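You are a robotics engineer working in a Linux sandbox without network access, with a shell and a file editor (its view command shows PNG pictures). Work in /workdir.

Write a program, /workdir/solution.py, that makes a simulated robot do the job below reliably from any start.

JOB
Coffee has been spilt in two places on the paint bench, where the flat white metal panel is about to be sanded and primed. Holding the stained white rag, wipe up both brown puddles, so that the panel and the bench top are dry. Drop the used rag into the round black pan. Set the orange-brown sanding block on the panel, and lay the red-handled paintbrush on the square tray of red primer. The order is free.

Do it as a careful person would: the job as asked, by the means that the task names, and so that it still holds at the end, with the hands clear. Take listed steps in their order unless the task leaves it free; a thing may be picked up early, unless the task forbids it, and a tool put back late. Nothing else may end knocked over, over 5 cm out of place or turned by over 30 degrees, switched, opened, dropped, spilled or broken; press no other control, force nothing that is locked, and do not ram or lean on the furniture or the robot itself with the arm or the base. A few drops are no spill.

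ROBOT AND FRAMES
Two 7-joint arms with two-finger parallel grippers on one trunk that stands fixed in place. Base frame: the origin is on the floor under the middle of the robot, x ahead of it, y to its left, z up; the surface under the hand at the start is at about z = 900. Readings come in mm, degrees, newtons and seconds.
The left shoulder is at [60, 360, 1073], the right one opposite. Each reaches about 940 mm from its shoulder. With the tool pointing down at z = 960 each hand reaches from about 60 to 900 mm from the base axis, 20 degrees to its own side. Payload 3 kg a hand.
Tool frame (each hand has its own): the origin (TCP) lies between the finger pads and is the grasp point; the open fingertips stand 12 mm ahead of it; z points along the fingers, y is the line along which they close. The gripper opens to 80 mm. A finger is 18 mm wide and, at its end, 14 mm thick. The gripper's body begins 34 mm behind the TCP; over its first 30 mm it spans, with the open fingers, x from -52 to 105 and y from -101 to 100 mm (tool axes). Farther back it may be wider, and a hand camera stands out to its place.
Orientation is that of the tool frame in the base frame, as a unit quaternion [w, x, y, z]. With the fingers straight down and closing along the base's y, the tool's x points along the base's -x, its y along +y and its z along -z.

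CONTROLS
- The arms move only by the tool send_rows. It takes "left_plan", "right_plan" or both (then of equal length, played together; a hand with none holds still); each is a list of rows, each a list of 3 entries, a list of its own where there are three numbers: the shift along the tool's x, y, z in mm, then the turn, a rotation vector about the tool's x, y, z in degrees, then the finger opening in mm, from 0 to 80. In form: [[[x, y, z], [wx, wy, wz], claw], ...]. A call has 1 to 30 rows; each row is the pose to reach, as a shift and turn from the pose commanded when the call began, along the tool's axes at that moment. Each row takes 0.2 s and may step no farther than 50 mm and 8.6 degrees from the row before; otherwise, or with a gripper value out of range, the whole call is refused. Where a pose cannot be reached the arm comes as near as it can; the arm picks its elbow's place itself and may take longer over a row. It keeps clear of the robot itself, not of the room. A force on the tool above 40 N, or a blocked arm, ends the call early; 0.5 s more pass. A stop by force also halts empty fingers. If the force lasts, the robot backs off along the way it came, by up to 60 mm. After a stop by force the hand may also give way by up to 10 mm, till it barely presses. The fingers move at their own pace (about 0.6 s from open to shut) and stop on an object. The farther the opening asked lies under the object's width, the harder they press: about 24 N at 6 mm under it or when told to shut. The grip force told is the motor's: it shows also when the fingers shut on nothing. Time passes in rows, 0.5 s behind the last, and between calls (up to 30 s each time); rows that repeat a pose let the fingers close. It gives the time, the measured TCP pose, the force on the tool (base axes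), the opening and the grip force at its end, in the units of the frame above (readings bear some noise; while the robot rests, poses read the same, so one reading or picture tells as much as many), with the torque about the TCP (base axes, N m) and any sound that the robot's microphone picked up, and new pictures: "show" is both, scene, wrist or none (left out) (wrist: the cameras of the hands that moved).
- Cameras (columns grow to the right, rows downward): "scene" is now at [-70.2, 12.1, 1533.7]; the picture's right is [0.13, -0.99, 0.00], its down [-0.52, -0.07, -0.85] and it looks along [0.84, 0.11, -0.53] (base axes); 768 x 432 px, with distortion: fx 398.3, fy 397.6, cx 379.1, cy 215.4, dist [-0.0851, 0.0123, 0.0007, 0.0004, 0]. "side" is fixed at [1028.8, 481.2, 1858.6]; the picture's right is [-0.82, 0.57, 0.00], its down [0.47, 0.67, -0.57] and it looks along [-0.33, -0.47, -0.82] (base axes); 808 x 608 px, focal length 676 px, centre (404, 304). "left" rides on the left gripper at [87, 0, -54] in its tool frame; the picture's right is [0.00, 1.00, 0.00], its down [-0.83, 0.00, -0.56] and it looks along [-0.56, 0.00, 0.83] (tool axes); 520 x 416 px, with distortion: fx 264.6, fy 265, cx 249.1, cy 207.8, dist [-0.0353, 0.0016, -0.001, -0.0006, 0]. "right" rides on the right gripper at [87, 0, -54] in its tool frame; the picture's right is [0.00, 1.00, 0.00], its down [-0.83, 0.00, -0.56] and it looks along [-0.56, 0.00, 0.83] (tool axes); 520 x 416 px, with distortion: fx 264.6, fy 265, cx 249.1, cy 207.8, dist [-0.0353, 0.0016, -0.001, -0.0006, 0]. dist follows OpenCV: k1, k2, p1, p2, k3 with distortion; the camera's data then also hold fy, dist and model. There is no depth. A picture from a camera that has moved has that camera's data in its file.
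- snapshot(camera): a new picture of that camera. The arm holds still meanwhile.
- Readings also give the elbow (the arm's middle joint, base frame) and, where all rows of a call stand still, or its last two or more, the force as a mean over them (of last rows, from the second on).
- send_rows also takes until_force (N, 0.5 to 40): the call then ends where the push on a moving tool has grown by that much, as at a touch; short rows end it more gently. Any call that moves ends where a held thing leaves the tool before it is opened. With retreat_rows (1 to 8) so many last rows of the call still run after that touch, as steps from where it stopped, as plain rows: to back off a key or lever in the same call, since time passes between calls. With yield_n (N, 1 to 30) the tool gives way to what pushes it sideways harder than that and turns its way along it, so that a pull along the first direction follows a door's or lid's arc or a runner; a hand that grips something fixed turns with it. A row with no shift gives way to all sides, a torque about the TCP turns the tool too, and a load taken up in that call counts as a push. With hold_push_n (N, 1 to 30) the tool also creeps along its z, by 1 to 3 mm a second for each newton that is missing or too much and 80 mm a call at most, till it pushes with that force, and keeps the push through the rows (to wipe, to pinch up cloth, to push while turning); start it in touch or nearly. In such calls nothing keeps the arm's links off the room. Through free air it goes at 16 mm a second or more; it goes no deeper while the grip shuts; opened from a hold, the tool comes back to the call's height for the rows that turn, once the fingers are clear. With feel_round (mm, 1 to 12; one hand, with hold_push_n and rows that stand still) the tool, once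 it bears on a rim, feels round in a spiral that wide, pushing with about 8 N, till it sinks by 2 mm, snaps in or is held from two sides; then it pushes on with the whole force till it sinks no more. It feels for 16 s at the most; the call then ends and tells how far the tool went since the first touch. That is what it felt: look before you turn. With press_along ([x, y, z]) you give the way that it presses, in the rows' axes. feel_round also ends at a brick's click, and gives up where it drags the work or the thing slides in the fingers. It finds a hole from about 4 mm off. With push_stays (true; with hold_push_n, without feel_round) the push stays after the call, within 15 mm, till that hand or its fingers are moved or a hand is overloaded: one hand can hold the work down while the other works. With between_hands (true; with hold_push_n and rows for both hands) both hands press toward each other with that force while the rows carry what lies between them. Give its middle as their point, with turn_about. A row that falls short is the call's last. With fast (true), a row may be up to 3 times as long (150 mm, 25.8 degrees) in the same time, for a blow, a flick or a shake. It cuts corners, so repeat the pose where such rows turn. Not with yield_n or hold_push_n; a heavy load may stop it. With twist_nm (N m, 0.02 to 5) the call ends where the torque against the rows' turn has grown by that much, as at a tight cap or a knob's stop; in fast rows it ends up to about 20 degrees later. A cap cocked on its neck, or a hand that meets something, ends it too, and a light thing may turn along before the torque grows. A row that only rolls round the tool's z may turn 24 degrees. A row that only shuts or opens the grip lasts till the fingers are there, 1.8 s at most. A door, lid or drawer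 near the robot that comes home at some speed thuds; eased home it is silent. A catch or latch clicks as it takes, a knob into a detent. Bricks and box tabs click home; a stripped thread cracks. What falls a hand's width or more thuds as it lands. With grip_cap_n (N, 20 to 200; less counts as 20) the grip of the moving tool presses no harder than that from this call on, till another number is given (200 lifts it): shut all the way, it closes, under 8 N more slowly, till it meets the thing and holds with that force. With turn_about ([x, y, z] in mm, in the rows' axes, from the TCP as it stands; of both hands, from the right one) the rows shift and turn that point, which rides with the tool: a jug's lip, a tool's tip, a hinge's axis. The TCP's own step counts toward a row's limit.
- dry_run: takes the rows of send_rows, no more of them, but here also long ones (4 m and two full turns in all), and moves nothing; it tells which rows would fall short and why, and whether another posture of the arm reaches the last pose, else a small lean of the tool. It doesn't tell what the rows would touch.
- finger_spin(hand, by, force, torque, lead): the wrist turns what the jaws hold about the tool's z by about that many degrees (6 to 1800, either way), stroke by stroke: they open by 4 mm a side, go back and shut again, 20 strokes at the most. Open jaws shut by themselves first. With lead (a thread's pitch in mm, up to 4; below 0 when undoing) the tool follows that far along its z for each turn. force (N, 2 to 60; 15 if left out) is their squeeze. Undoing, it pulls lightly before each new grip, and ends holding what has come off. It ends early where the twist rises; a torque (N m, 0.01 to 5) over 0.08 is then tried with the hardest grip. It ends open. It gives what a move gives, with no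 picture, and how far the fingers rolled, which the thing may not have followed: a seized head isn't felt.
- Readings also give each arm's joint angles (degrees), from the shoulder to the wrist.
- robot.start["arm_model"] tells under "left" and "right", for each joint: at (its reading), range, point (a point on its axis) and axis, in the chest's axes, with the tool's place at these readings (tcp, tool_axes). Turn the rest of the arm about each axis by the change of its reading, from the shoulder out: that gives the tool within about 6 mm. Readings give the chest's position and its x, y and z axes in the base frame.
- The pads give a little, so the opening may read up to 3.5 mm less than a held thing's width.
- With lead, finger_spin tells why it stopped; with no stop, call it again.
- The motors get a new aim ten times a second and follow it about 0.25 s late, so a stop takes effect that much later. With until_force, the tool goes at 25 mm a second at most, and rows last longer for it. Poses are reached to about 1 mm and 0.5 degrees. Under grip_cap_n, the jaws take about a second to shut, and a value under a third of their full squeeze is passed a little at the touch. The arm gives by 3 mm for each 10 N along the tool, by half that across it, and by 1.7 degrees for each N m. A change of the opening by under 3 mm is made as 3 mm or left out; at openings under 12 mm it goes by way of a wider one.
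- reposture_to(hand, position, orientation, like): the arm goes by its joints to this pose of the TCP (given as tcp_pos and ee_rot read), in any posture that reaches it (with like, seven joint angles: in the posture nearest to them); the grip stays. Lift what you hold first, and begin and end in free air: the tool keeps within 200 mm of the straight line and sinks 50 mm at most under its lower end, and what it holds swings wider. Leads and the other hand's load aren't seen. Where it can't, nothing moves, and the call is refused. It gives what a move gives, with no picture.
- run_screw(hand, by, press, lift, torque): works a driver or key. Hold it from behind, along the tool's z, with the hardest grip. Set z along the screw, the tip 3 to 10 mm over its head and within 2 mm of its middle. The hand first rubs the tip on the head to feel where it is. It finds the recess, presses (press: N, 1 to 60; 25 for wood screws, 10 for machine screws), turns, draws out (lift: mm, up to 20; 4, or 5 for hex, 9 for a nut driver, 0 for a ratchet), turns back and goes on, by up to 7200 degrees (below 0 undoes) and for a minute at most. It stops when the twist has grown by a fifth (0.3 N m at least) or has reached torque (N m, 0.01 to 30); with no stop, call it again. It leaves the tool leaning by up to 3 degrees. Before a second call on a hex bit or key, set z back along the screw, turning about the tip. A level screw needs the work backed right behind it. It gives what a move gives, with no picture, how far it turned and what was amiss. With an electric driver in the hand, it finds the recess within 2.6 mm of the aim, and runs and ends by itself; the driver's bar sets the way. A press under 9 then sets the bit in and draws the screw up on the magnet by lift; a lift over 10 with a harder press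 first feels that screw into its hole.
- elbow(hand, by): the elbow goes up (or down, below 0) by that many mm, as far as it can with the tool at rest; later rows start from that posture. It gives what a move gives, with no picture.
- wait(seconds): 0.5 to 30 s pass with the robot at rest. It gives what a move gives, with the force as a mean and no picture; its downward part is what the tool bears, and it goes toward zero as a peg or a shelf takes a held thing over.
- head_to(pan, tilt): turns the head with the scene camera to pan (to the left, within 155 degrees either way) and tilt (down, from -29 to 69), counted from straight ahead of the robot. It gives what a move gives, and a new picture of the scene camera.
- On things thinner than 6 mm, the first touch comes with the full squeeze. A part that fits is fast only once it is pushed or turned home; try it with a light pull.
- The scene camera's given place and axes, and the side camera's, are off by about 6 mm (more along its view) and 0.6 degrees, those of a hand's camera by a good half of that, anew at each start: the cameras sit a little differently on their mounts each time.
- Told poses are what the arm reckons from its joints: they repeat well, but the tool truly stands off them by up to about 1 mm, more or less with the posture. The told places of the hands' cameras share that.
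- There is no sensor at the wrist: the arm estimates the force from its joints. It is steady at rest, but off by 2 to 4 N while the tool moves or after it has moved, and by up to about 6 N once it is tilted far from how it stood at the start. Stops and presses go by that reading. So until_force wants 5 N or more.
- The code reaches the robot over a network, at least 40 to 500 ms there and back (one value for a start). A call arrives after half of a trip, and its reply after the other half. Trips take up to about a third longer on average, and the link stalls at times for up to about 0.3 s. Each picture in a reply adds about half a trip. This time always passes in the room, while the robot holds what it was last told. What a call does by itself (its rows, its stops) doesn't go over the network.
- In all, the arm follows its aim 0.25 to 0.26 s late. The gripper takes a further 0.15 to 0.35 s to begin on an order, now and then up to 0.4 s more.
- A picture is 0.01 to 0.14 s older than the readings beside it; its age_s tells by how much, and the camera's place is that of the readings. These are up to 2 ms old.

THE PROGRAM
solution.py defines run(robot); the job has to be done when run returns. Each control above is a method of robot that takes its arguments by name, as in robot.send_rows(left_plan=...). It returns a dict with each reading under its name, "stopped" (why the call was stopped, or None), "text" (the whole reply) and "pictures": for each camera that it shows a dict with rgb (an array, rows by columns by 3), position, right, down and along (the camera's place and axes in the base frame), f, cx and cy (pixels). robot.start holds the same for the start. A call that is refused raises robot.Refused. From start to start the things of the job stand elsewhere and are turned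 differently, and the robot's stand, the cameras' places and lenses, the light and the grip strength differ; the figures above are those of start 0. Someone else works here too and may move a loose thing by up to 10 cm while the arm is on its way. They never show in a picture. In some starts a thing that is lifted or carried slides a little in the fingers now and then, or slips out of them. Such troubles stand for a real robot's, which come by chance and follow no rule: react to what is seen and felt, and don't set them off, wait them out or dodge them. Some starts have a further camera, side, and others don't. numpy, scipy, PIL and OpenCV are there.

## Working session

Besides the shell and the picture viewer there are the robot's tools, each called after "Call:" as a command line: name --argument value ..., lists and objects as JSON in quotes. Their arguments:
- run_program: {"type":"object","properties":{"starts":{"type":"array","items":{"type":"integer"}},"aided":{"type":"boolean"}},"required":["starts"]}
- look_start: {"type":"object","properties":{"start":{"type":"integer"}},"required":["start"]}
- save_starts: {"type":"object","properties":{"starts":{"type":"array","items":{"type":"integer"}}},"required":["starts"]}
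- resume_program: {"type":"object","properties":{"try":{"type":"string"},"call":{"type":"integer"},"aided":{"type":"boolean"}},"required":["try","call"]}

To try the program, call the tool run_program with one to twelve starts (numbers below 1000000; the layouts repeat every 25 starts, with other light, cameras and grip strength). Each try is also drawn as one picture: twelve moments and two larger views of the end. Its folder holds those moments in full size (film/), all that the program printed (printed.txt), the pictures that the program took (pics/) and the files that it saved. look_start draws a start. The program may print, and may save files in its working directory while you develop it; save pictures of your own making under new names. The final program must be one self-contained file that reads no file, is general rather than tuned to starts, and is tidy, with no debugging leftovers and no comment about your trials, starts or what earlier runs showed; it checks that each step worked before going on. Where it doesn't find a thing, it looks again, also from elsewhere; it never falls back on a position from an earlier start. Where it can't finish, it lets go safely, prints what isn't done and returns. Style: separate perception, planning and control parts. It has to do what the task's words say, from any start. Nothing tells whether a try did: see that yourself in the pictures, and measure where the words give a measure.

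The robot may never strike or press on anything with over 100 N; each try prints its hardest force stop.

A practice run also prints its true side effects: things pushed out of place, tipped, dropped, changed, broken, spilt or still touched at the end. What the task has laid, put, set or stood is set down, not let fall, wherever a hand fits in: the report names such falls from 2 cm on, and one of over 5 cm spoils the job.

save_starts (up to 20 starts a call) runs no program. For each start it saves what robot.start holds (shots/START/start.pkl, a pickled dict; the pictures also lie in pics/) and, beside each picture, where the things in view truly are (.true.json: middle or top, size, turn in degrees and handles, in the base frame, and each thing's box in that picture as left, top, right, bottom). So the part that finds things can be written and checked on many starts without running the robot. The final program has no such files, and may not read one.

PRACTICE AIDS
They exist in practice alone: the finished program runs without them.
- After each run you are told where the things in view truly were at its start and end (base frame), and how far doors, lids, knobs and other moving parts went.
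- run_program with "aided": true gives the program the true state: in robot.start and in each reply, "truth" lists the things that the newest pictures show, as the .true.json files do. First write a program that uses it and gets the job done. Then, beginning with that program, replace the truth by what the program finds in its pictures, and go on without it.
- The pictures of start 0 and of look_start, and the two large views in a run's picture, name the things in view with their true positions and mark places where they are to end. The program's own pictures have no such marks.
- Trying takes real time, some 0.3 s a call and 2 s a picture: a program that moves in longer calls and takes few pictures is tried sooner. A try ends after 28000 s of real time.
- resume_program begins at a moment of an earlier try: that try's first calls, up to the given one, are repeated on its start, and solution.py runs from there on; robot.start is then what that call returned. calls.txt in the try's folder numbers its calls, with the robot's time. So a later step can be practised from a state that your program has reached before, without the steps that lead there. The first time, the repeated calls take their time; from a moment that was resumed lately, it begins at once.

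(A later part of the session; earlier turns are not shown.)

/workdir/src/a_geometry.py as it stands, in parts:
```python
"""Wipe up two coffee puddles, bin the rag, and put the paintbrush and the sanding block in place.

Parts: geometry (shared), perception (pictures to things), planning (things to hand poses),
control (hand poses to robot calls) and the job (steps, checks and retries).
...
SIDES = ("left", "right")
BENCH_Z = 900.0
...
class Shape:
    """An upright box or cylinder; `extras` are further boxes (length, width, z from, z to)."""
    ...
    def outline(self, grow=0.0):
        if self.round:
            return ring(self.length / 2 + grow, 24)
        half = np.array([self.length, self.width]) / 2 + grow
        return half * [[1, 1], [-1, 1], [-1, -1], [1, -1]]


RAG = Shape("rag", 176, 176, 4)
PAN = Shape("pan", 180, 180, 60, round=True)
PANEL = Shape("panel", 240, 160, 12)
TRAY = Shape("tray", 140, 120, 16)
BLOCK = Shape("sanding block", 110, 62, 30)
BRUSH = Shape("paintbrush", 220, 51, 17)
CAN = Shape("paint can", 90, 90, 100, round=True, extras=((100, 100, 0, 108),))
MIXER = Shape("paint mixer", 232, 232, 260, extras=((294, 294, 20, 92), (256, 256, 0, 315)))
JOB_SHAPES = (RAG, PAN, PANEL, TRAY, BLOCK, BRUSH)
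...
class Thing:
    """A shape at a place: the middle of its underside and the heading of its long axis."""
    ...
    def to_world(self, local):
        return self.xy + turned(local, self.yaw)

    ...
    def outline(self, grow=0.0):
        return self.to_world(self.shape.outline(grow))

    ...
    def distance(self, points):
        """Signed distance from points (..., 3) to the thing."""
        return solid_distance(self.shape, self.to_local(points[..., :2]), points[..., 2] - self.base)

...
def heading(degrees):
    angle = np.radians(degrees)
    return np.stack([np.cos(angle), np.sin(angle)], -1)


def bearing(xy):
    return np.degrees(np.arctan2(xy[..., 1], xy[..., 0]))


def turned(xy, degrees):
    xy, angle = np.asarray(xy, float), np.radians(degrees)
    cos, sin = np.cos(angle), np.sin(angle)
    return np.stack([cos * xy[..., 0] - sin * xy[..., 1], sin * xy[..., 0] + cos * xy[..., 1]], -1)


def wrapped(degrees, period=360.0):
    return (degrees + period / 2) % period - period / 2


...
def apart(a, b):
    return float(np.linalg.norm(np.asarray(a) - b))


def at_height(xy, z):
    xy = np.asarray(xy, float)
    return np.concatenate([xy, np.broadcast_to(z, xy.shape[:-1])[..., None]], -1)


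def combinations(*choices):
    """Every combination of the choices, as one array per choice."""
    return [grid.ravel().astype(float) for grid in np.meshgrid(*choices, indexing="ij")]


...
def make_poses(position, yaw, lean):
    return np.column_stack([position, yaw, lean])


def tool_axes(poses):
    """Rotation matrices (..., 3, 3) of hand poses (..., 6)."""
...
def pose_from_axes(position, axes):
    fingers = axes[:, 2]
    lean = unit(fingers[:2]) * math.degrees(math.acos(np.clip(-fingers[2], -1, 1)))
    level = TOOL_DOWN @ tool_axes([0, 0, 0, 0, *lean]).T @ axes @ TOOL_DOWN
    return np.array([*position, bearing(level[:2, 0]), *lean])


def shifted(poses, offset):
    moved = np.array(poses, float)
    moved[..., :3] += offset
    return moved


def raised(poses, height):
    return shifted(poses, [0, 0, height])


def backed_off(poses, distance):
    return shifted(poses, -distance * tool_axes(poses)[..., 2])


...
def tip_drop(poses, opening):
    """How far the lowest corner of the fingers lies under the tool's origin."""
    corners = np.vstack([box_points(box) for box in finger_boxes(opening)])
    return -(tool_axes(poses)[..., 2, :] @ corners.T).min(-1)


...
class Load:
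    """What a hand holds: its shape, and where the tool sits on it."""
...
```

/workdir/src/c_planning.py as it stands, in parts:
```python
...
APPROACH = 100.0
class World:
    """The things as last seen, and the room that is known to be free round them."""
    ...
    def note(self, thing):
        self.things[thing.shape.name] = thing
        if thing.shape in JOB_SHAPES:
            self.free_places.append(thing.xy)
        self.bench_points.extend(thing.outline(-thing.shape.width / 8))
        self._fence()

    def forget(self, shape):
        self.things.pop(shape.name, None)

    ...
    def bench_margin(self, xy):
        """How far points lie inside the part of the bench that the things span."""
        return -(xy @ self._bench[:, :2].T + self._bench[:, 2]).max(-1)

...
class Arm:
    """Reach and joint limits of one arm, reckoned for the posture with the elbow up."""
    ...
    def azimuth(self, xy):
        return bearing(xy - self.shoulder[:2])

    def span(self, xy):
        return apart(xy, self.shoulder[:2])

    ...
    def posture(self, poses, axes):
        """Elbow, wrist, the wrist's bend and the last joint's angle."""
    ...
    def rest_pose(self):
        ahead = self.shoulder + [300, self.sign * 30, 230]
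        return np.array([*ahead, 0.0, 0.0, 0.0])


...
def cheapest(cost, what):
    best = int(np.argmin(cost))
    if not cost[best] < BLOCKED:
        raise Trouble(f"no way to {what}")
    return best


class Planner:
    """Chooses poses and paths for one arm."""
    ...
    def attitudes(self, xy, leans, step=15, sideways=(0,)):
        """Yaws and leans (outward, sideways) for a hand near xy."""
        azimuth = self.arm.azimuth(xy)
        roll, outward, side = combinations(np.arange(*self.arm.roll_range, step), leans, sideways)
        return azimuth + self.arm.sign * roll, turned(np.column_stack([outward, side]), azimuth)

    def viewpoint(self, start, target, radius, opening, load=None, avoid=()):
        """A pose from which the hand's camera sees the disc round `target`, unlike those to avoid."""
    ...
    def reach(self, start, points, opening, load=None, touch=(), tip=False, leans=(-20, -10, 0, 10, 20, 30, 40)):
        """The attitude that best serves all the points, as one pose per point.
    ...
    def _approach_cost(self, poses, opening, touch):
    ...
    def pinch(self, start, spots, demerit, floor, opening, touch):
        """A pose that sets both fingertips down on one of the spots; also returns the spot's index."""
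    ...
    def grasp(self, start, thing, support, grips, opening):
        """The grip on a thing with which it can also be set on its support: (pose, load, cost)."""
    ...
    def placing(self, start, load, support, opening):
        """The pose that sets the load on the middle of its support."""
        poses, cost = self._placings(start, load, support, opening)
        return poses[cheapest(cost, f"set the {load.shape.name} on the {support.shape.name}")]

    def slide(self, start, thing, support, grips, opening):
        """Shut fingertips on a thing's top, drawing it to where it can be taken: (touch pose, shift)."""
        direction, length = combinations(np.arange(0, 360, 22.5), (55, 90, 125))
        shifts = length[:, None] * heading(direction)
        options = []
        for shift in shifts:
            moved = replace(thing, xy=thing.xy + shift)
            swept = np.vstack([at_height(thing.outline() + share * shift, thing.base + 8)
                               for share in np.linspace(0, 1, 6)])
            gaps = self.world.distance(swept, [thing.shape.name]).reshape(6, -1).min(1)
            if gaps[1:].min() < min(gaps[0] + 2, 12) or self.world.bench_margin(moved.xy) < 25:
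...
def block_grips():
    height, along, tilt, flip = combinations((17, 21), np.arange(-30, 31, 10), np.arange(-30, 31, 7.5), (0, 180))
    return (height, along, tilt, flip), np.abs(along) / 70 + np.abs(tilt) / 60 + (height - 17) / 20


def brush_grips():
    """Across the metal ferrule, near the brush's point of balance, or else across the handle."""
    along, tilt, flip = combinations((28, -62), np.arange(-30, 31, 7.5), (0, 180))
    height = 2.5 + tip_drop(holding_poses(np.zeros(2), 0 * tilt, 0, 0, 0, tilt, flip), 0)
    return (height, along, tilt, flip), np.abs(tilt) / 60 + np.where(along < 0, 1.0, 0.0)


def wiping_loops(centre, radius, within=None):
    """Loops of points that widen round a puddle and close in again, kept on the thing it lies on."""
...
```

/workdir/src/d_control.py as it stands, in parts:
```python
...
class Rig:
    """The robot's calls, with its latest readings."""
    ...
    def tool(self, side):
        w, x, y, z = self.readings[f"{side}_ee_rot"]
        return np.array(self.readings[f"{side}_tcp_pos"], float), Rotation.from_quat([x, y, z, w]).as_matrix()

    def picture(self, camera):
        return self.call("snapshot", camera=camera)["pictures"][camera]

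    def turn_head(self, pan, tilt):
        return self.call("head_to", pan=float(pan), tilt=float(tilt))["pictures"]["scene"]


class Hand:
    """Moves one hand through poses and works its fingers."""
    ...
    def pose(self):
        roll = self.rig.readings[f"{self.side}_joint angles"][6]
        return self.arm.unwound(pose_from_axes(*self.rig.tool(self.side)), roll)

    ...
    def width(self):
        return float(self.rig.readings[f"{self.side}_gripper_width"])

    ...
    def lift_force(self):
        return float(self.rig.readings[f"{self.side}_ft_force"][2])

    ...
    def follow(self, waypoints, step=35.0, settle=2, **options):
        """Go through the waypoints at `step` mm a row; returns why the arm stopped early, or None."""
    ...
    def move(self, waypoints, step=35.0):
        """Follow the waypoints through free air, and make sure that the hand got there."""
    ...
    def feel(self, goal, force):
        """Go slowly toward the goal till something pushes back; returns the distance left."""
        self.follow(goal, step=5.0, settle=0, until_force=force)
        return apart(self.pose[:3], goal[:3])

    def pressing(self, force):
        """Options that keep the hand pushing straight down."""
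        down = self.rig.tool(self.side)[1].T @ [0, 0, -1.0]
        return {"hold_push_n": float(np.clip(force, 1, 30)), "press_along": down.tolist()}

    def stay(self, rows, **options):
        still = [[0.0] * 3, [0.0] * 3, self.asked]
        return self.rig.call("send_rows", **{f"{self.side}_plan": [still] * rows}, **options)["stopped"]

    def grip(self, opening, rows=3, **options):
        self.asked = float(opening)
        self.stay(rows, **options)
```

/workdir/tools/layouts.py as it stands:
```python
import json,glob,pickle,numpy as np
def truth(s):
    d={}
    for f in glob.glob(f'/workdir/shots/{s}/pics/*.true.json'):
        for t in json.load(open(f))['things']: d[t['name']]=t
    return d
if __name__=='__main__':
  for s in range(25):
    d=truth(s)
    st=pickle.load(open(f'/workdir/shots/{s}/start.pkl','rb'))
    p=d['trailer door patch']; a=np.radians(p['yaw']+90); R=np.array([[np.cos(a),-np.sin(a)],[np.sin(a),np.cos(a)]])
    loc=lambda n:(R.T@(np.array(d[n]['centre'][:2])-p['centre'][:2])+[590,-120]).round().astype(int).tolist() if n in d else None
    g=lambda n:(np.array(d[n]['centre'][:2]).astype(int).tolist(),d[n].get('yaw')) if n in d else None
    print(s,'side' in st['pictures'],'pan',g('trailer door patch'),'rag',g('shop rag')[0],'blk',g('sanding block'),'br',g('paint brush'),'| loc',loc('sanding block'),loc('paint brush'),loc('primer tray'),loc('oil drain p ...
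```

```bash
cd /workdir; cat > src/e_job_stub.py <<'E'

# ======================================================================================
# The job
# ======================================================================================

PINCH_OPENING = 60.0
HELD_WIDTH = {RAG: (0.7, 30), BLOCK: (50, 68), BRUSH: (14, 58)}


class Job:
    def __init__(self, robot):
        self.rig = Rig(robot)
        self.hands = [Hand(self.rig, Arm(side, robot.start)) for side in SIDES]
        self.world = World([place[:2] for hand in self.hands
                            for place in (hand.arm.shoulder, hand.arm.rest_pose(), hand.pose)])
        self.puddles = []

    def planner(self, hand):
        return Planner(hand.arm, self.world)

    def hand_for(self, places):
        return min(self.hands, key=lambda hand: max(hand.arm.span(xy) for xy in places))

    def go(self, hand, goal):
        route = self.planner(hand).route(hand.pose, goal, hand.asked, hand.load)
        hand.move(route, step=35.0 if hand.load is None else 25.0)

    def rest(self, hand):
        if apart(hand.pose[:3], hand.arm.rest_pose()[:3]) > 20:
            self.go(hand, hand.arm.rest_pose())

    def look(self, hand, target, radius, avoid=()):
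        self.go(hand, self.planner(hand).viewpoint(hand.pose, target, radius, hand.asked, hand.load, avoid))
        return self.rig.picture(hand.side)

    def inspect(self, hand, shape):
        thing = self.world[shape]
        self.rig.tag = 'inspect ' + shape.name
        self.look(hand, at_height(thing.xy, thing.top), math.hypot(shape.length, shape.width * (not shape.round)) / 2 + 15)
        return self.truth(shape)

    def truth(self, shape):
        t = self.rig.truths.get(NAMES[shape.name])
        if shape is RAG:
            c = np.array(t['own_corners'], float)
            thing = Thing(RAG, np.array(t['centre'][:2]), float(bearing(c[1] - c[0])))
        else:
            thing = Thing(shape, np.array(t['centre'][:2]), t['yaw'], t['foot_top_z'][0])
        self.world.note(thing)
        return thing

    def survey(self):
        for hand in self.hands:
            hand.move(hand.arm.rest_pose())
        self.rig.tag = 'survey'
        self.rig.turn_head(8, 38)
        for side in SIDES:
            self.rig.picture(side)
        for shape in JOB_SHAPES:
            self.truth(shape)
        p = self.world[PANEL]
        local = lambda x, y: p.xy + turned([x - 590, y + 120], p.yaw + 90)
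        self.world.note(Thing(MIXER, local(908, 480), p.yaw + 90))
        self.world.note(Thing(CAN, local(590, 600)))
        self.puddles = [at_height(p.xy, p.top), at_height(local(790, -20), BENCH_Z)]

    def take_rag(self, hand):
        rag = self.inspect(hand, RAG)
        planner = self.planner(hand)
        offsets = np.column_stack(combinations(np.arange(-48, 49, 16), np.arange(-48, 49, 16)))
        spots, demerit = rag.to_world(offsets), (np.linalg.norm(offsets, axis=1) / 45) ** 2
        pose, index = planner.pinch(hand.pose, spots, demerit, BENCH_Z, PINCH_OPENING, (RAG,))
        print('pinch', pose.round(1), offsets[index])
        hand.asked = PINCH_OPENING
        self.go(hand, backed_off(pose, APPROACH))
        self.rig.tag = 'pre rag'
        self.rig.picture(hand.side)
        hand.move(backed_off(pose, 65))
        hand.feel(backed_off(pose, 14), 9)
        hand.stay(2)
        idle = hand.lift_force
        hand.feel(raised(pose, -4), 6)
        print('touch', hand.pose.round(1), 'planned', pose[2], 'idle', idle)
        hand.grip(0, rows=8, **hand.pressing(6 + idle))
        self.world.forget(RAG)
        hang = float(np.linalg.norm(np.abs(offsets[index]) + RAG.length / 2)) - 15
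        hand.load = Load(Shape("rag", 120, 120, hang, round=True), hang, hangs=True)
        hand.follow(backed_off(hand.pose, 30), step=10)
        print('width', hand.width)
        self.rig.tag = 'held rag'
        self.hoist(hand)
        self.rig.picture(hand.side)

    def hoist(self, hand):
        planner, pose = self.planner(hand), hand.pose
        rise, inward, lean = combinations((0, 25, 50), (0, 30, 60, 100), (0, 8, 16))
        out = heading(hand.arm.azimuth(pose[:2]))
        poses = make_poses(at_height(pose[:2] - np.outer(inward, out), BENCH_Z + hand.load.height + 25 + rise),
                           pose[3] + 0 * rise, pose[4:] + np.outer(lean, out))
        cost = planner.cost(poses, 0, hand.load) + inward / 100 + lean / 30 + rise / 200
        hand.move(poses[cheapest(cost, "lift the rag")], step=20.0)

    def wipe(self, hand, puddle, radius):
        planner = self.planner(hand)
        on_panel = puddle[2] > BENCH_Z + 5
        loops = wiping_loops(puddle[:2], radius, self.world[PANEL] if on_panel else None)
        points = at_height(np.vstack([puddle[:2], loops[2][::2]]), puddle[2] + 6)
        low = planner.reach(hand.pose, np.vstack([points, points[0] + [0, 0, hand.load.height]]), 0, hand.load, (PANEL,), tip=True)[0]
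        print('wipe', low.round(1))
        self.go(hand, raised(low, hand.load.height))
        idle = hand.lift_force
        hand.follow(raised(low, 30), step=10.0)
        hand.feel(raised(low, 5), 7)
        hand.stay(5)
        gap = max(5.0, hand.pose[2] - low[2])
        for loop in loops:
            poses = np.tile(low, (len(loop) + 1, 1))
            poses[:, :2] = np.vstack([loop, loop[:1]])
            hand.follow(raised(poses, gap), step=12.0)
            push = hand.lift_force - idle
            print('   gap', round(gap, 1), 'push', round(push, 1), 'w', hand.width)
            gap = gap + 1.5 if push > 4 else gap if push > 2.5 else max(-0.5, gap - max(2.5, gap / 2))
        hand.move(raised(low, hand.load.height + 10), step=18.0)

    def clean(self):
        hand = self.hand_for([self.world[s].xy for s in (RAG, PAN)] + [p[:2] for p in self.puddles])
        self.rig.tag = 'puddle wet'
        self.look(hand, self.puddles[1], 110)
        self.take_rag(hand)
        for puddle in self.puddles:
            self.rig.tag = 'puddle wet held'
            self.look(hand, puddle, 75)
            self.wipe(hand, puddle, 38)
        for puddle in self.puddles:
            self.rig.tag = 'puddle dry held'
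            self.look(hand, puddle, 75)
        pan = self.inspect(hand, PAN)
        low, high = self.planner(hand).reach(hand.pose, [at_height(pan.xy, pan.top + 5), at_height(pan.xy, pan.top + hand.load.height + 10)], 70, hand.load, (PAN,))
        self.go(hand, high)
        hand.move(low, step=12.0)
        hand.grip(70, rows=5)
        hand.load = None
        hand.move(high, step=20.0)
        hand.asked = 80.0
        self.inspect(hand, PAN)
        self.rest(hand)

    def shift_nearer(self, hand, thing, support, grips):
        pose, shift = self.planner(hand).slide(hand.pose, thing, support, grips, 80)
        print('slide', pose.round(1), shift.round(1))
        hand.asked = 0.0
        self.go(hand, backed_off(pose, APPROACH))
        self.rig.tag = 'pre slide'
        self.rig.picture(hand.side)
        hand.move(backed_off(pose, 65))
        hand.feel(backed_off(pose, 12), 9)
        hand.stay(2)
        idle = hand.lift_force
        hand.feel(raised(pose, -5), 6)
        print('touch', hand.pose.round(1), 'idle', idle)
        hand.stay(3, **hand.pressing(6 + idle))
        hand.follow(shifted(hand.pose, [*shift, 0]), step=8.0, **hand.pressing(6 + idle))
        print('slid', hand.pose.round(1), self.rig.readings[hand.side + '_ft_force'])
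        hand.move(raised(hand.pose, 25), step=12.0)
        hand.asked = 80.0
        self.world.note(replace(thing, xy=thing.xy + shift))

    def put(self, shape, onto, grips):
        hand = self.hand_for([self.world[shape].xy, self.world[onto].xy])
        planner = self.planner(hand)
        support = self.inspect(hand, onto)
        for _ in range(4):
            thing = self.inspect(hand, shape)
            try:
                pose, load, cost = planner.grasp(hand.pose, thing, support, grips, 80)
                print('grasp', shape.name, pose.round(1), load.along, load.tilt, load.flip, round(cost, 2))
                if cost < 2.6 or shape is BRUSH:
                    break
            except Trouble as t:
                print(t)
            self.shift_nearer(hand, thing, support, grips)
            print('after slide', self.rig.truths[NAMES[shape.name]])
        self.go(hand, backed_off(pose, APPROACH))
        self.rig.tag = 'pre ' + shape.name
        self.rig.picture(hand.side)
        hand.move(backed_off(pose, 55))
        left = hand.feel(pose, 8)
        hand.grip(0, rows=5)
        print('gripped', hand.width, 'left', left)
        self.world.forget(shape)
        hand.load = load
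        hand.move(backed_off(hand.pose, 35), step=10.0)
        goal = planner.placing(hand.pose, load, support, 80)
        print('place', goal.round(1))
        self.go(hand, raised(goal, 35))
        self.rig.tag = 'hover ' + shape.name
        self.rig.picture(hand.side)
        self.rig.picture('scene')
        print('hover', self.rig.truths[NAMES[shape.name]], hand.width)
        left = hand.feel(raised(goal, -4), 6)
        print('set', left)
        hand.grip(80, rows=4)
        hand.load = None
        self.world.note(load.thing(goal))
        hand.move(backed_off(hand.pose, APPROACH), step=20.0)
        self.inspect(hand, shape)
        print('end', self.rig.truths[NAMES[shape.name]])


NAMES = {'rag': 'shop rag', 'pan': 'oil drain pan', 'panel': 'trailer door patch', 'tray': 'primer tray',
         'sanding block': 'sanding block', 'paintbrush': 'paint brush'}


def run(robot):
    job = Job(robot)
    hook(job)
    try:
        job.survey()
        for step in (job.clean, lambda: job.put(BRUSH, TRAY, brush_grips()), lambda: job.put(BLOCK, PANEL, block_grips())):
            try:
                step()
            except Trouble as t:
                import traceback; print('TROUBLE', t, traceback.format_exc()[-700:])
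                break
        for hand in job.hands:
            job.rest(hand)
    finally:
        job.dump()
E
cat > src/dev.py <<'E'


def hook(job):
    import pickle, time
    rig = job.rig
    rig.tag = 'start'
    rig.truths = {}
    log = []
    plain = rig.call

    def record(reply):
        for t in reply.get('truth', []) or []:
            rig.truths[t['name']] = t
        for cam, pic in (reply.get('pictures') or {}).items():
            pic = dict(pic)
            pic['png'] = cv2.imencode('.png', pic.pop('rgb')[..., ::-1])[1].tobytes()
            log.append(dict(cam=cam, tag=rig.tag, pic=pic, truths=dict(rig.truths),
                            readings={k: v for k, v in rig.readings.items() if k not in ('pictures', 'truth', 'text')},
                            loads={h.side: None if h.load is None else dict(vars(h.load), shape=vars(h.load.shape)) for h in job.hands}))

    def call(method, **arguments):
        reply = plain(method, **arguments)
        if reply.get('stopped') and 'as much as was asked' not in reply['stopped']:
            print('  [stop]', reply.get('clock'), reply['stopped'])
        record(reply)
        return reply

    rig.call = call
    record(rig.robot.start)
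    job.dump = lambda: pickle.dump(log, open('log.pkl', 'wb'))
E
cat src/a_geometry.py src/c_planning.py src/d_control.py src/e_job_stub.py src/dev.py > solution.py
cat > tools/fake.py <<'E'
"""Kinematic stand-in for the robot: checks the planning offline."""
import pickle,sys,time,numpy as np,importlib.util
from scipy.spatial.transform import Rotation as Rot
sys.path.insert(0,'/workdir/tools')
from layouts import truth
spec=importlib.util.spec_from_file_location('sol','/workdir/solution.py'); S=importlib.util.module_from_spec(spec); sys.modules['sol']=S; spec.loader.exec_module(S)
class Fake:
    class Refused(Exception): pass
    def __init__(s,n):
        s.start=pickle.load(open(f'/workdir/shots/{n}/start.pkl','rb')); s.t=truth(n); s.start['truth']=list(s.t.values()); s.start['pictures']={}
        s.st={k:v for k,v in s.start.items()}; s.job=None; s.rows=0
    def rep(s): return dict(s.st,stopped=None,truth=list(s.t.values()),pictures={})
    def send_rows(s,**k):
        for h in s.job.hands:
            rows=k.get(h.side+'_plan')
            if not rows: continue
            s.rows+=len(rows)+3
            p,R=s.job.rig.tool(h.side); yaw=h.pose[3]
            for r in rows:
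                q=p+R@r[0]; Q=R@Rot.from_rotvec(r[1],degrees=True).as_matrix(); pose=S.pose_from_axes(q,Q); yaw+=S.wrapped(pose[3]-yaw)
            if 'hold_push_n' in k and np.linalg.norm(q-p)>10:
                t=s.t['sanding block']; t['centre']=(np.array(t['centre'])+[*(q-p)[:2],0]).tolist()
            if h.load is not None and not h.load.hangs:
                pose[3]=yaw; th=h.load.thing(pose); t=s.t[S.NAMES[th.shape.name]]; t['centre']=[*th.xy.round().tolist(),0]; t['yaw']=round(th.yaw); t['foot_top_z']=[round(th.base)+4,0]
            x,y,z,w=Rot.from_matrix(Q).as_quat()
            s.st[h.side+'_tcp_pos']=q.tolist(); s.st[h.side+'_ee_rot']=[w,x,y,z]; s.st[h.side+'_gripper_width']=rows[-1][2]
            s.st[h.side+'_joint angles']=[0]*6+[h.arm.sign*(yaw-h.arm.azimuth(q[:2]))]
        return s.rep()
    def snapshot(s,camera): return s.rep()
    def head_to(s,**k): return s.rep()
if __name__=='__main__':
  np.set_printoptions(suppress=True)
  for n in map(int,sys.argv[1:]):
    print('=====',n); f=Fake(n); t0=time.time()
    oh=S.hook
    def hk(job): f.job=job; oh(job); job.dump=lambda:None; job.rig.picture=lambda c:job.rig.call('snapshot',camera=c); job.rig.turn_head=lambda a,b:None
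    S.hook=hk
    try: S.run(f)
    except S.Trouble as e: print('TROUBLE',e)
    S.hook=oh; print('cpu',round(time.time()-t0,1),'robot s',round(f.rows*.2))
E
python3 tools/fake.py 0 2 7 23 2>&1 | grep -v -E "gap|hover|width|gripped|^set|^end|touch|slid "
```

```text
===== 0
pinch [ 932.6 -225.5  914.9  180.    31.    -0. ] [-32. -32.]
wipe [ 590.  -120.   930.   158.4    0.     0. ]
wipe [790.  -20.  921.6 189.   18.1   8.4]
grasp paintbrush [495.  255.  914.5 -92.   -0.   -0. ] 28.0 0.0 0.0 0.32
place [710.  152.  930.5 -90.   -0.   -0. ]
grasp sanding block [616.5 427.  917.  -93.   -0.   -0. ] 10.0 0.0 0.0 0.38
place [ 590. -130.  929.  -90.    0.   -0.]
cpu 7.5 robot s 245
===== 2
pinch [ 721. -369.  912.  165.    0.   -0.] [0. 0.]
wipe [544.   -7.  930.  185.1   0.    0. ]
wipe [756.1 -77.7 920.  186.1   9.3   3.8]
grasp paintbrush [ 734.8  204.6  915.6 -141.    -5.8   -4.7] 28.0 -7.5 180.0 0.72
place [813.  120.  931.6   0.    7.5  -0. ]
no way to take the sanding block
TROUBLE no way to draw the sanding block nearer da: job.put(BLOCK, PANEL, block_grips())):
                                                                                 ~~~~~~~^^^^^^^^^^^^^^^^^^^^^^^^^^^^^
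  File "/workdir/solution.py", line 910, in put
    self.shift_nearer(hand, thing, support, grips)
    ~~~~~~~~~~~~~~~~~^^^^^^^^^^^^^^^^^^^^^^^^^^^^^
  File "/workdir/solution.py", line 878, in shift_nearer
    pose, shift = self.planner(hand).slide(hand.pose, thing, support, grips, 80)
                  ~~~~~~~~~~~~~~~~~~~~~~~~^^^^^^^^^^^^^^^^^^^^^^^^^^^^^^^^^^^^^^
  File "/workdir/solution.py", line 602, in slide
    raise Trouble(f"no way to draw the {thing.shape.name} nearer")
sol.Trouble: no way to draw the sanding block nearer

cpu 9.5 robot s 219
===== 7
pinch [770. 249. 912. -60.  -0.   0.] [0. 0.]
wipe [390.  380.  933.4 -10.5 -20.   -1.2]
wipe [ 590.   480.   918.  -151.2    0.     0. ]
grasp paintbrush [311.2 575.6 915.6   7.   -7.4  -0.9] 28.0 7.5 180.0 0.57
place [510.  652.  931.6  90.   -0.   -7.5]
no way to take the sanding block
slide [511.  898.  947.2   6.   14.1  16.9] [-83.1 -34.4]
after slide {'name': 'sanding block', 'centre': [427.85084207398415, 863.5584910871419, 915.0], 'size': [110.0, 62.0, 30.0], 'yaw': 95.0, 'tilt': 0, 'foot_top_z': [900.0, 930.0], 'box': [431, 186, 527, 233]}
grasp sanding block [427.9 863.6 917.  -85.   -1.3  14.9] 0.0 15.0 180.0 0.65
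place [390.  380.  929.  -60.   -7.5  13. ]
cpu 12.5 robot s 262
===== 23
pinch [ 932.6 -225.6  914.9  180.    31.    -0. ] [-32. -32.]
wipe [ 590.  -120.   930.   158.4    0.     0. ]
wipe [790.  -20.  922.4 174.   18.1   8.4]
grasp paintbrush [ 584.2  164.8  915.6 -107.     2.2    7.2] 28.0 7.5 180.0 0.61
place [710.  208.  931.6 -90.    0.    7.5]
no way to take the sanding block
slide [739.  537.  945.7   0.6  21.3   5.5] [-88.4 -88.4]
after slide {'name': 'sanding block', 'centre': [650.6116523516815, 448.6116523516815, 915.0], 'size': [110.0, 62.0, 30.0], 'yaw': 167.0, 'tilt': 0, 'foot_top_z': [900.0, 930.0], 'box': [395, 164, 465, 225]}
grasp sanding block [650.6 448.6 917.  -13.   -0.    0. ] 0.0 0.0 180.0 0.3
place [ 590. -120.  929.  -90.    0.    0.]
cpu 10.3 robot s 266
```

```bash
cd /workdir; cat > scratch/dbg.py <<'E'
import sys; sys.path.insert(0,'tools')
from fake import *
np.set_printoptions(suppress=True,precision=2,linewidth=160)
n=int(sys.argv[1]); f=Fake(n); job=S.Job(f); f.job=job; S.hook(job); job.rig.picture=lambda c:None; job.rig.turn_head=lambda a,b:None
job.survey(); h=job.hands[0]; P=job.planner(h); W=job.world
W.note(S.replace(W[S.BRUSH],xy=W[S.TRAY].xy,base=916.,yaw=W[S.TRAY].yaw))
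b=W[S.BLOCK]
for d in np.arange(135,280,22.5):
  for L in (55,90,125,170):
    m=S.replace(b,xy=b.xy+L*S.heading(d)); W.things[b.shape.name]=m
    try: c=P.grasp(h.pose,m,W[S.PANEL],S.block_grips(),80)[2]
    except S.Trouble: c=None
    print(d,L,m.xy,round(h.arm.span(m.xy)),round(W.bench_margin(m.xy)),c)
W.things[b.shape.name]=b
yaw,lean=P.attitudes(b.xy,(22,32,40,47),sideways=(-15,0,15))
poses=S.make_poses(np.tile([*b.xy,b.top],(len(yaw),1)),yaw,lean); poses[:,2]+=S.tip_drop(poses,0)
c=P._approach_cost(poses,0,(b.shape,))
for i in np.argsort(c)[:5]: print(poses[i],c[i],h.arm.posture(poses[i:i+1],S.tool_axes(poses[i:i+1])))
E
python3 scratch/dbg.py 2
```

```text
135.0 55 [913.11 464.89] 860 -4 None
135.0 90 [888.36 489.64] 838 -39 None
135.0 125 [863.61 514.39] 818 -74 None
135.0 170 [831.79 546.21] 794 -119 None
157.5 55 [901.19 447.05] 846 0 None
157.5 90 [868.85 460.44] 815 -32 None
157.5 125 [836.52 473.84] 785 -65 2.0357325200537217
157.5 170 [794.94 491.06] 747 -106 0.7452607666819058
180.0 55 [897. 426.] 840 12 None
180.0 90 [862. 426.] 805 -13 None
180.0 125 [827. 426.] 770 -38 0.8054138538229462
180.0 170 [782. 426.] 725 -70 0.5363431302086605
202.5 55 [901.19 404.95] 842 30 None
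202.5 90 [868.85 391.56] 809 16 None
202.5 125 [836.52 378.16] 777 2 1.0765227507175796
202.5 170 [794.94 360.94] 735 -16 0.5202452397365407
225.0 55 [913.11 387.11] 854 51 None
225.0 90 [888.36 362.36] 828 50 None
225.0 125 [863.61 337.61] 804 50 None
225.0 170 [831.79 305.79] 774 49 0.8327009600111042
247.5 55 [930.95 375.19] 871 72 None
247.5 90 [917.56 342.85] 858 85 None
247.5 125 [904.16 310.52] 846 98 None
247.5 170 [886.94 268.94] 832 114 None
270.0 55 [952. 371.] 892 90 None
270.0 90 [952. 336.] 892 114 None
270.0 125 [952. 301.] 894 139 None
270.0 170 [952. 256.] 898 170 None
[952.   426.   949.62  65.23  38.78  17.91] 0.3206128360498922 (array([[ 376.14,  380.63, 1152.3 ]]), array([[ 757.14,  405.49, 1060.13]]), array([27.26]), array([86.25]))
[ 952.    426.    949.62 -114.77   38.78   17.91] 0.3206128360498922 (array([[ 376.14,  380.63, 1152.3 ]]), array([[ 757.14,  405.49, 1060.13]]), array([27.26]), array([-93.75]))
[952.   426.   949.23  -9.77  38.78  17.91] 0.3217960329835918 (array([[ 376.19,  380.65, 1152.1 ]]), array([[ 757.15,  405.52, 1059.76]]), array([27.24]), array([11.28]))
[ 952.    426.    949.23 -189.77   38.78   17.91] 0.32179603298359244 (array([[ 376.19,  380.65, 1152.1 ]]), array([[ 757.15,  405.52, 1059.76]]), array([27.24]), array([-168.72]))
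[ 952.    426.    948.41 -129.77   38.78   17.91] 0.32430602080676174 (array([[ 376.3 ,  380.69, 1151.67]]), array([[ 757.17,  405.6 , 1058.98]]), array([27.19]), array([-108.66]))
```

```bash
cd /workdir; sed -i 's/combinations(np.arange(0, 360, 22.5), (55, 90, 125))/combinations(np.arange(0, 360, 18), (55, 90, 130, 170, 210))/' src/c_planning.py; cat src/a_geometry.py src/c_planning.py src/d_control.py src/e_job_stub.py src/dev.py > solution.py; (python3 tools/fake.py 1 2 3 4 5 6 8 9 10 11 12 > scratch/f1.txt 2>&1 &  python3 tools/fake.py 13 14 15 16 17 18 19 20 21 22 24 > scratch/f2.txt 2>&1; wait); cat scratch/f1.txt scratch/f2.txt | grep -E "====|TROUBLE|^slide|grasp sand|Error" | cut -c1-110
```

```text
===== 1
grasp sanding block [ 648.  377.  917. -138.    0.    0.] 0.0 0.0 180.0 0.28
===== 2
slide [ 952.   426.   945.7 -159.8   38.8   17.9] [-105.2  -76.4]
grasp sanding block [846.8 349.6 917.  -83.    1.8 -14.9] 0.0 15.0 0.0 1.32
===== 3
slide [ 961.   425.   945.7 -159.9   38.8   17.8] [-137.5  -99.9]
grasp sanding block [823.5 325.1 917.  -49.    0.   -0. ] 0.0 0.0 0.0 0.56
===== 4
grasp sanding block [ 886.   460.   917.  -182.    15.    -0.5] 0.0 15.0 180.0 0.95
===== 5
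grasp sanding block [ 895.   375.   921.  -116.    13.2   27. ] 0.0 -30.0 0.0 2.08
===== 6
slide [ 945.   386.   945.8 -147.3   31.5   15.9] [-130.    0.]
grasp sanding block [815. 386. 917. -65.  -0.   0.] 0.0 0.0 180.0 0.42
===== 8
slide [ 914.   396.   944.6 -176.6   22.     0.9] [-90.   0.]
grasp sanding block [ 824.  396.  917. -107.    0.    0.] 0.0 0.0 180.0 0.44
===== 9
grasp sanding block [ 899.5  478.9  917.  -152.    19.9   10.6] -30.0 22.5 180.0 1.28
===== 10
slide [733.  458.  945.7  -5.7  21.8   3.2] [-85.6 -27.8]
grasp sanding block [647.4 430.2 917.  -34.   -0.    0. ] 0.0 0.0 180.0 0.3
===== 11
slide [ 945.   501.   945.7 -155.    37.1   21.1] [ -76.4 -105.2]
grasp sanding block [ 868.6  395.8  917.  -131.     9.8   11.3] 0.0 15.0 180.0 0.6
===== 12
slide [ 904.   485.   944.6 -170.6   21.8    3.2] [-105.2  -76.4]
grasp sanding block [798.8 408.6 917.  -86.   -0.    0. ] 0.0 0.0 180.0 0.37
===== 13
grasp sanding block [ 877.4  482.8  917.  -145.    12.3    8.6] 30.0 -15.0 0.0 1.11
===== 14
slide [912.  240.  947.2  53.   23.9  11.8] [-76.4 105.2]
grasp sanding block [835.6 345.2 917.  102.    1.6  -7.3] 0.0 7.5 180.0 0.69
===== 15
grasp sanding block [896.  529.5 917.   -1.   22.5  -0.4] 30.0 -22.5 180.0 1.56
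===== 16
slide [ 951.   317.   945.1 -181.8   32.    -1.5] [-85.6  27.8]
grasp sanding block [ 865.4  344.8  921.  -181.     7.5   -0.1] 0.0 -7.5 0.0 0.74
===== 17
slide [ 960.   434.   945.7 -159.3   38.6   18.2] [-161.7  -52.5]
grasp sanding block [798.3 381.5 917.  -90.    0.    0. ] 0.0 0.0 180.0 0.34
===== 18
slide [ 966.   471.   945.  -157.    44.8   20.6] [-123.6  -40.2]
grasp sanding block [ 842.4  430.8  917.  -143.     6.     4.5] 0.0 -7.5 0.0 0.4
===== 19
grasp sanding block [ 810.  333.  917. -154.   -0.   -0.] 0.0 0.0 0.0 0.27
===== 20
TROUBLE no way to draw the sanding block nearer da: job.put(BLOCK, PANEL, block_grips())):
===== 21
slide [ 925.   489.   945.8 -140.5   29.4   19.6] [-123.6  -40.2]
grasp sanding block [ 801.4  448.8  917.  -115.     0.     0. ] 0.0 0.0 180.0 0.28
===== 22
slide [731.  399.  943.7   4.3  12.    0.7] [-90.   0.]
grasp sanding block [641. 399. 917. -61.   0.  -0.] 0.0 0.0 0.0 0.28
===== 24
grasp sanding block [859.4 501.1 917.  -95.    2.6  29.9] -30.0 30.0 180.0 2.1
```

```bash
cd /workdir; sed -i 's/np.arange(135,280,22.5)/np.arange(126,200,18)/; s/(55,90,125,170)/(90,130,170,210)/' scratch/dbg.py; python3 scratch/dbg.py 20 | cut -c1-150; cat >> scratch/dbg.py <<'E'
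for d in np.arange(126,200,18):
    shift=130*S.heading(d)
    swept = np.vstack([S.at_height(b.outline() + share * shift, b.base + 8) for share in np.linspace(0, 1, 6)])
    print(d,W.distance(swept, [b.shape.name]).reshape(6, -1).min(1))
E
python3 scratch/dbg.py 20 | tail -5
```

```text
126 90 [908.1  333.81] 849 128 None
126 130 [884.59 366.17] 825 88 2.960210370423554
126 170 [861.08 398.53] 802 48 1.5597347665228125
126 210 [837.57 430.89] 781 8 3.421275652946054
144 90 [888.19 313.9 ] 830 131 None
144 130 [855.83 337.41] 796 93 1.5507195164949665
144 170 [823.47 360.92] 764 54 0.6456383965994277
144 210 [791.11 384.43] 732 16 0.8457378159124408
162 90 [875.4  288.81] 819 143 None
162 130 [837.36 301.17] 780 110 0.9266282758159867
162 170 [799.32 313.53] 741 77 0.48465741833713427
162 210 [761.28 325.89] 702 44 0.46563628801123114
180 90 [871. 261.] 817 163 None
180 130 [831. 261.] 777 138 1.3274540053427604
180 170 [791. 261.] 738 114 0.9239846760117438
180 210 [751. 261.] 698 89 0.7652231851694358
198 90 [875.4  233.19] 825 187 None
198 130 [837.36 220.83] 790 174 None
198 170 [799.32 208.47] 755 161 None
198 210 [761.28 196.11] 720 147 None
[961.   261.   949.81  84.72  41.4   10.54] 10905.932055681968 (array([[ 379.92,  319.92, 1124.36]]), array([[ 763.88,  271.7 , 1057.56]]), array([30.
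[ 961.    261.    945.07 -185.28   31.81   -3.5 ] 13540.435307150785 (array([[ 384.55,  324.4 , 1073.38]]), array([[ 777.79,  281.15, 1073.96]]), arra
[961.   261.   945.07  -5.28  31.81  -3.5 ] 13540.435307150785 (array([[ 384.55,  324.4 , 1073.38]]), array([[ 777.79,  281.15, 1073.96]]), array([45.
[961.   261.   946.6  -20.28  31.81  -3.5 ] 13541.808428018507 (array([[ 384.55,  324.4 , 1074.07]]), array([[ 777.79,  281.15, 1075.48]]), array([46.
[961.   261.   946.81   9.72  31.81  -3.5 ] 13542.083563855027 (array([[ 384.55,  324.4 , 1074.16]]), array([[ 777.79,  281.15, 1075.69]]), array([46.
126 [12.29 12.   18.68 30.07 51.75 62.38]
144 [12.29 10.41  8.41 19.46 24.89 25.5 ]
162 [12.29  8.    8.    9.14  3.52  8.2 ]
180 [12.29  8.    8.   -4.42 -8.   -8.  ]
198 [12.29  8.    4.4  -8.   -8.   -8.  ]
```

```bash
cd /workdir; python3 - <<'E'
p='src/e_job_stub.py'; s=open(p).read()
s=s.replace("lambda: job.put(BRUSH, TRAY, brush_grips()), lambda: job.put(BLOCK, PANEL, block_grips())","lambda: job.put(BLOCK, PANEL, block_grips()), lambda: job.put(BRUSH, TRAY, brush_grips())")
s=s.replace("    job = Job(robot)\n","    np.set_printoptions(suppress=True)\n    job = Job(robot)\n")
open(p,'w').write(s)
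E
cat src/a_geometry.py src/c_planning.py src/d_control.py src/e_job_stub.py src/dev.py > solution.py; (python3 tools/fake.py 0 1 2 3 4 5 6 7 8 9 10 11 12 > scratch/f1.txt 2>&1 &  python3 tools/fake.py 13 14 15 16 17 18 19 20 21 22 23 24 > scratch/f2.txt 2>&1; wait); cat scratch/f1.txt scratch/f2.txt | grep -E "====|TROUBLE|^slide|grasp sand|Error" | cut -c1-100 | awk '/====/{printf "\n%s ",$2; next} /slide/{printf "SL%s%s ",$(NF-1),$NF; next} /grasp/{printf "g%s ",$NF; next} {printf "%s",$0}' | tr '\n' ';'
```

```text
;0 g0.46 ;1 g0.4 ;2 SL[-105.2-76.4] g1.32 ;3 SL[-105.2-76.4] g0.78 ;4 g0.95 ;5 g1.7 ;6 TROUBLE no way to draw the sanding block nearer da: job.put(BLOCK, PANEL, block_grips()), lambda: jo;7 SL[-72.8-52.9] g0.65 ;8 SL[-44.5-32.3] g1.44 ;9 g1.28 ;10 SL[-90.0.] g0.28 ;11 SL-76.4-105.2] g0.6 ;12 SL[-105.2-76.4] g0.37 ;13 g1.11 ;14 SL[-76.4105.2] g0.69 ;15 g1.56 ;16 g1.45 ;17 TROUBLE no way to draw the sanding block nearer da: job.put(BLOCK, PANEL, block_grips()), lambda: jo;18 SL[-72.8-52.9] g0.9 ;19 g0.28 ;20 TROUBLE no way to draw the sanding block nearer da: job.put(BLOCK, PANEL, block_grips()), lambda: jo;21 SL[-55.0.] g1.07 ;22 SL[-90.0.] g0.28 ;23 SL-76.4-105.2] g0.3 ;24 g2.06 
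```

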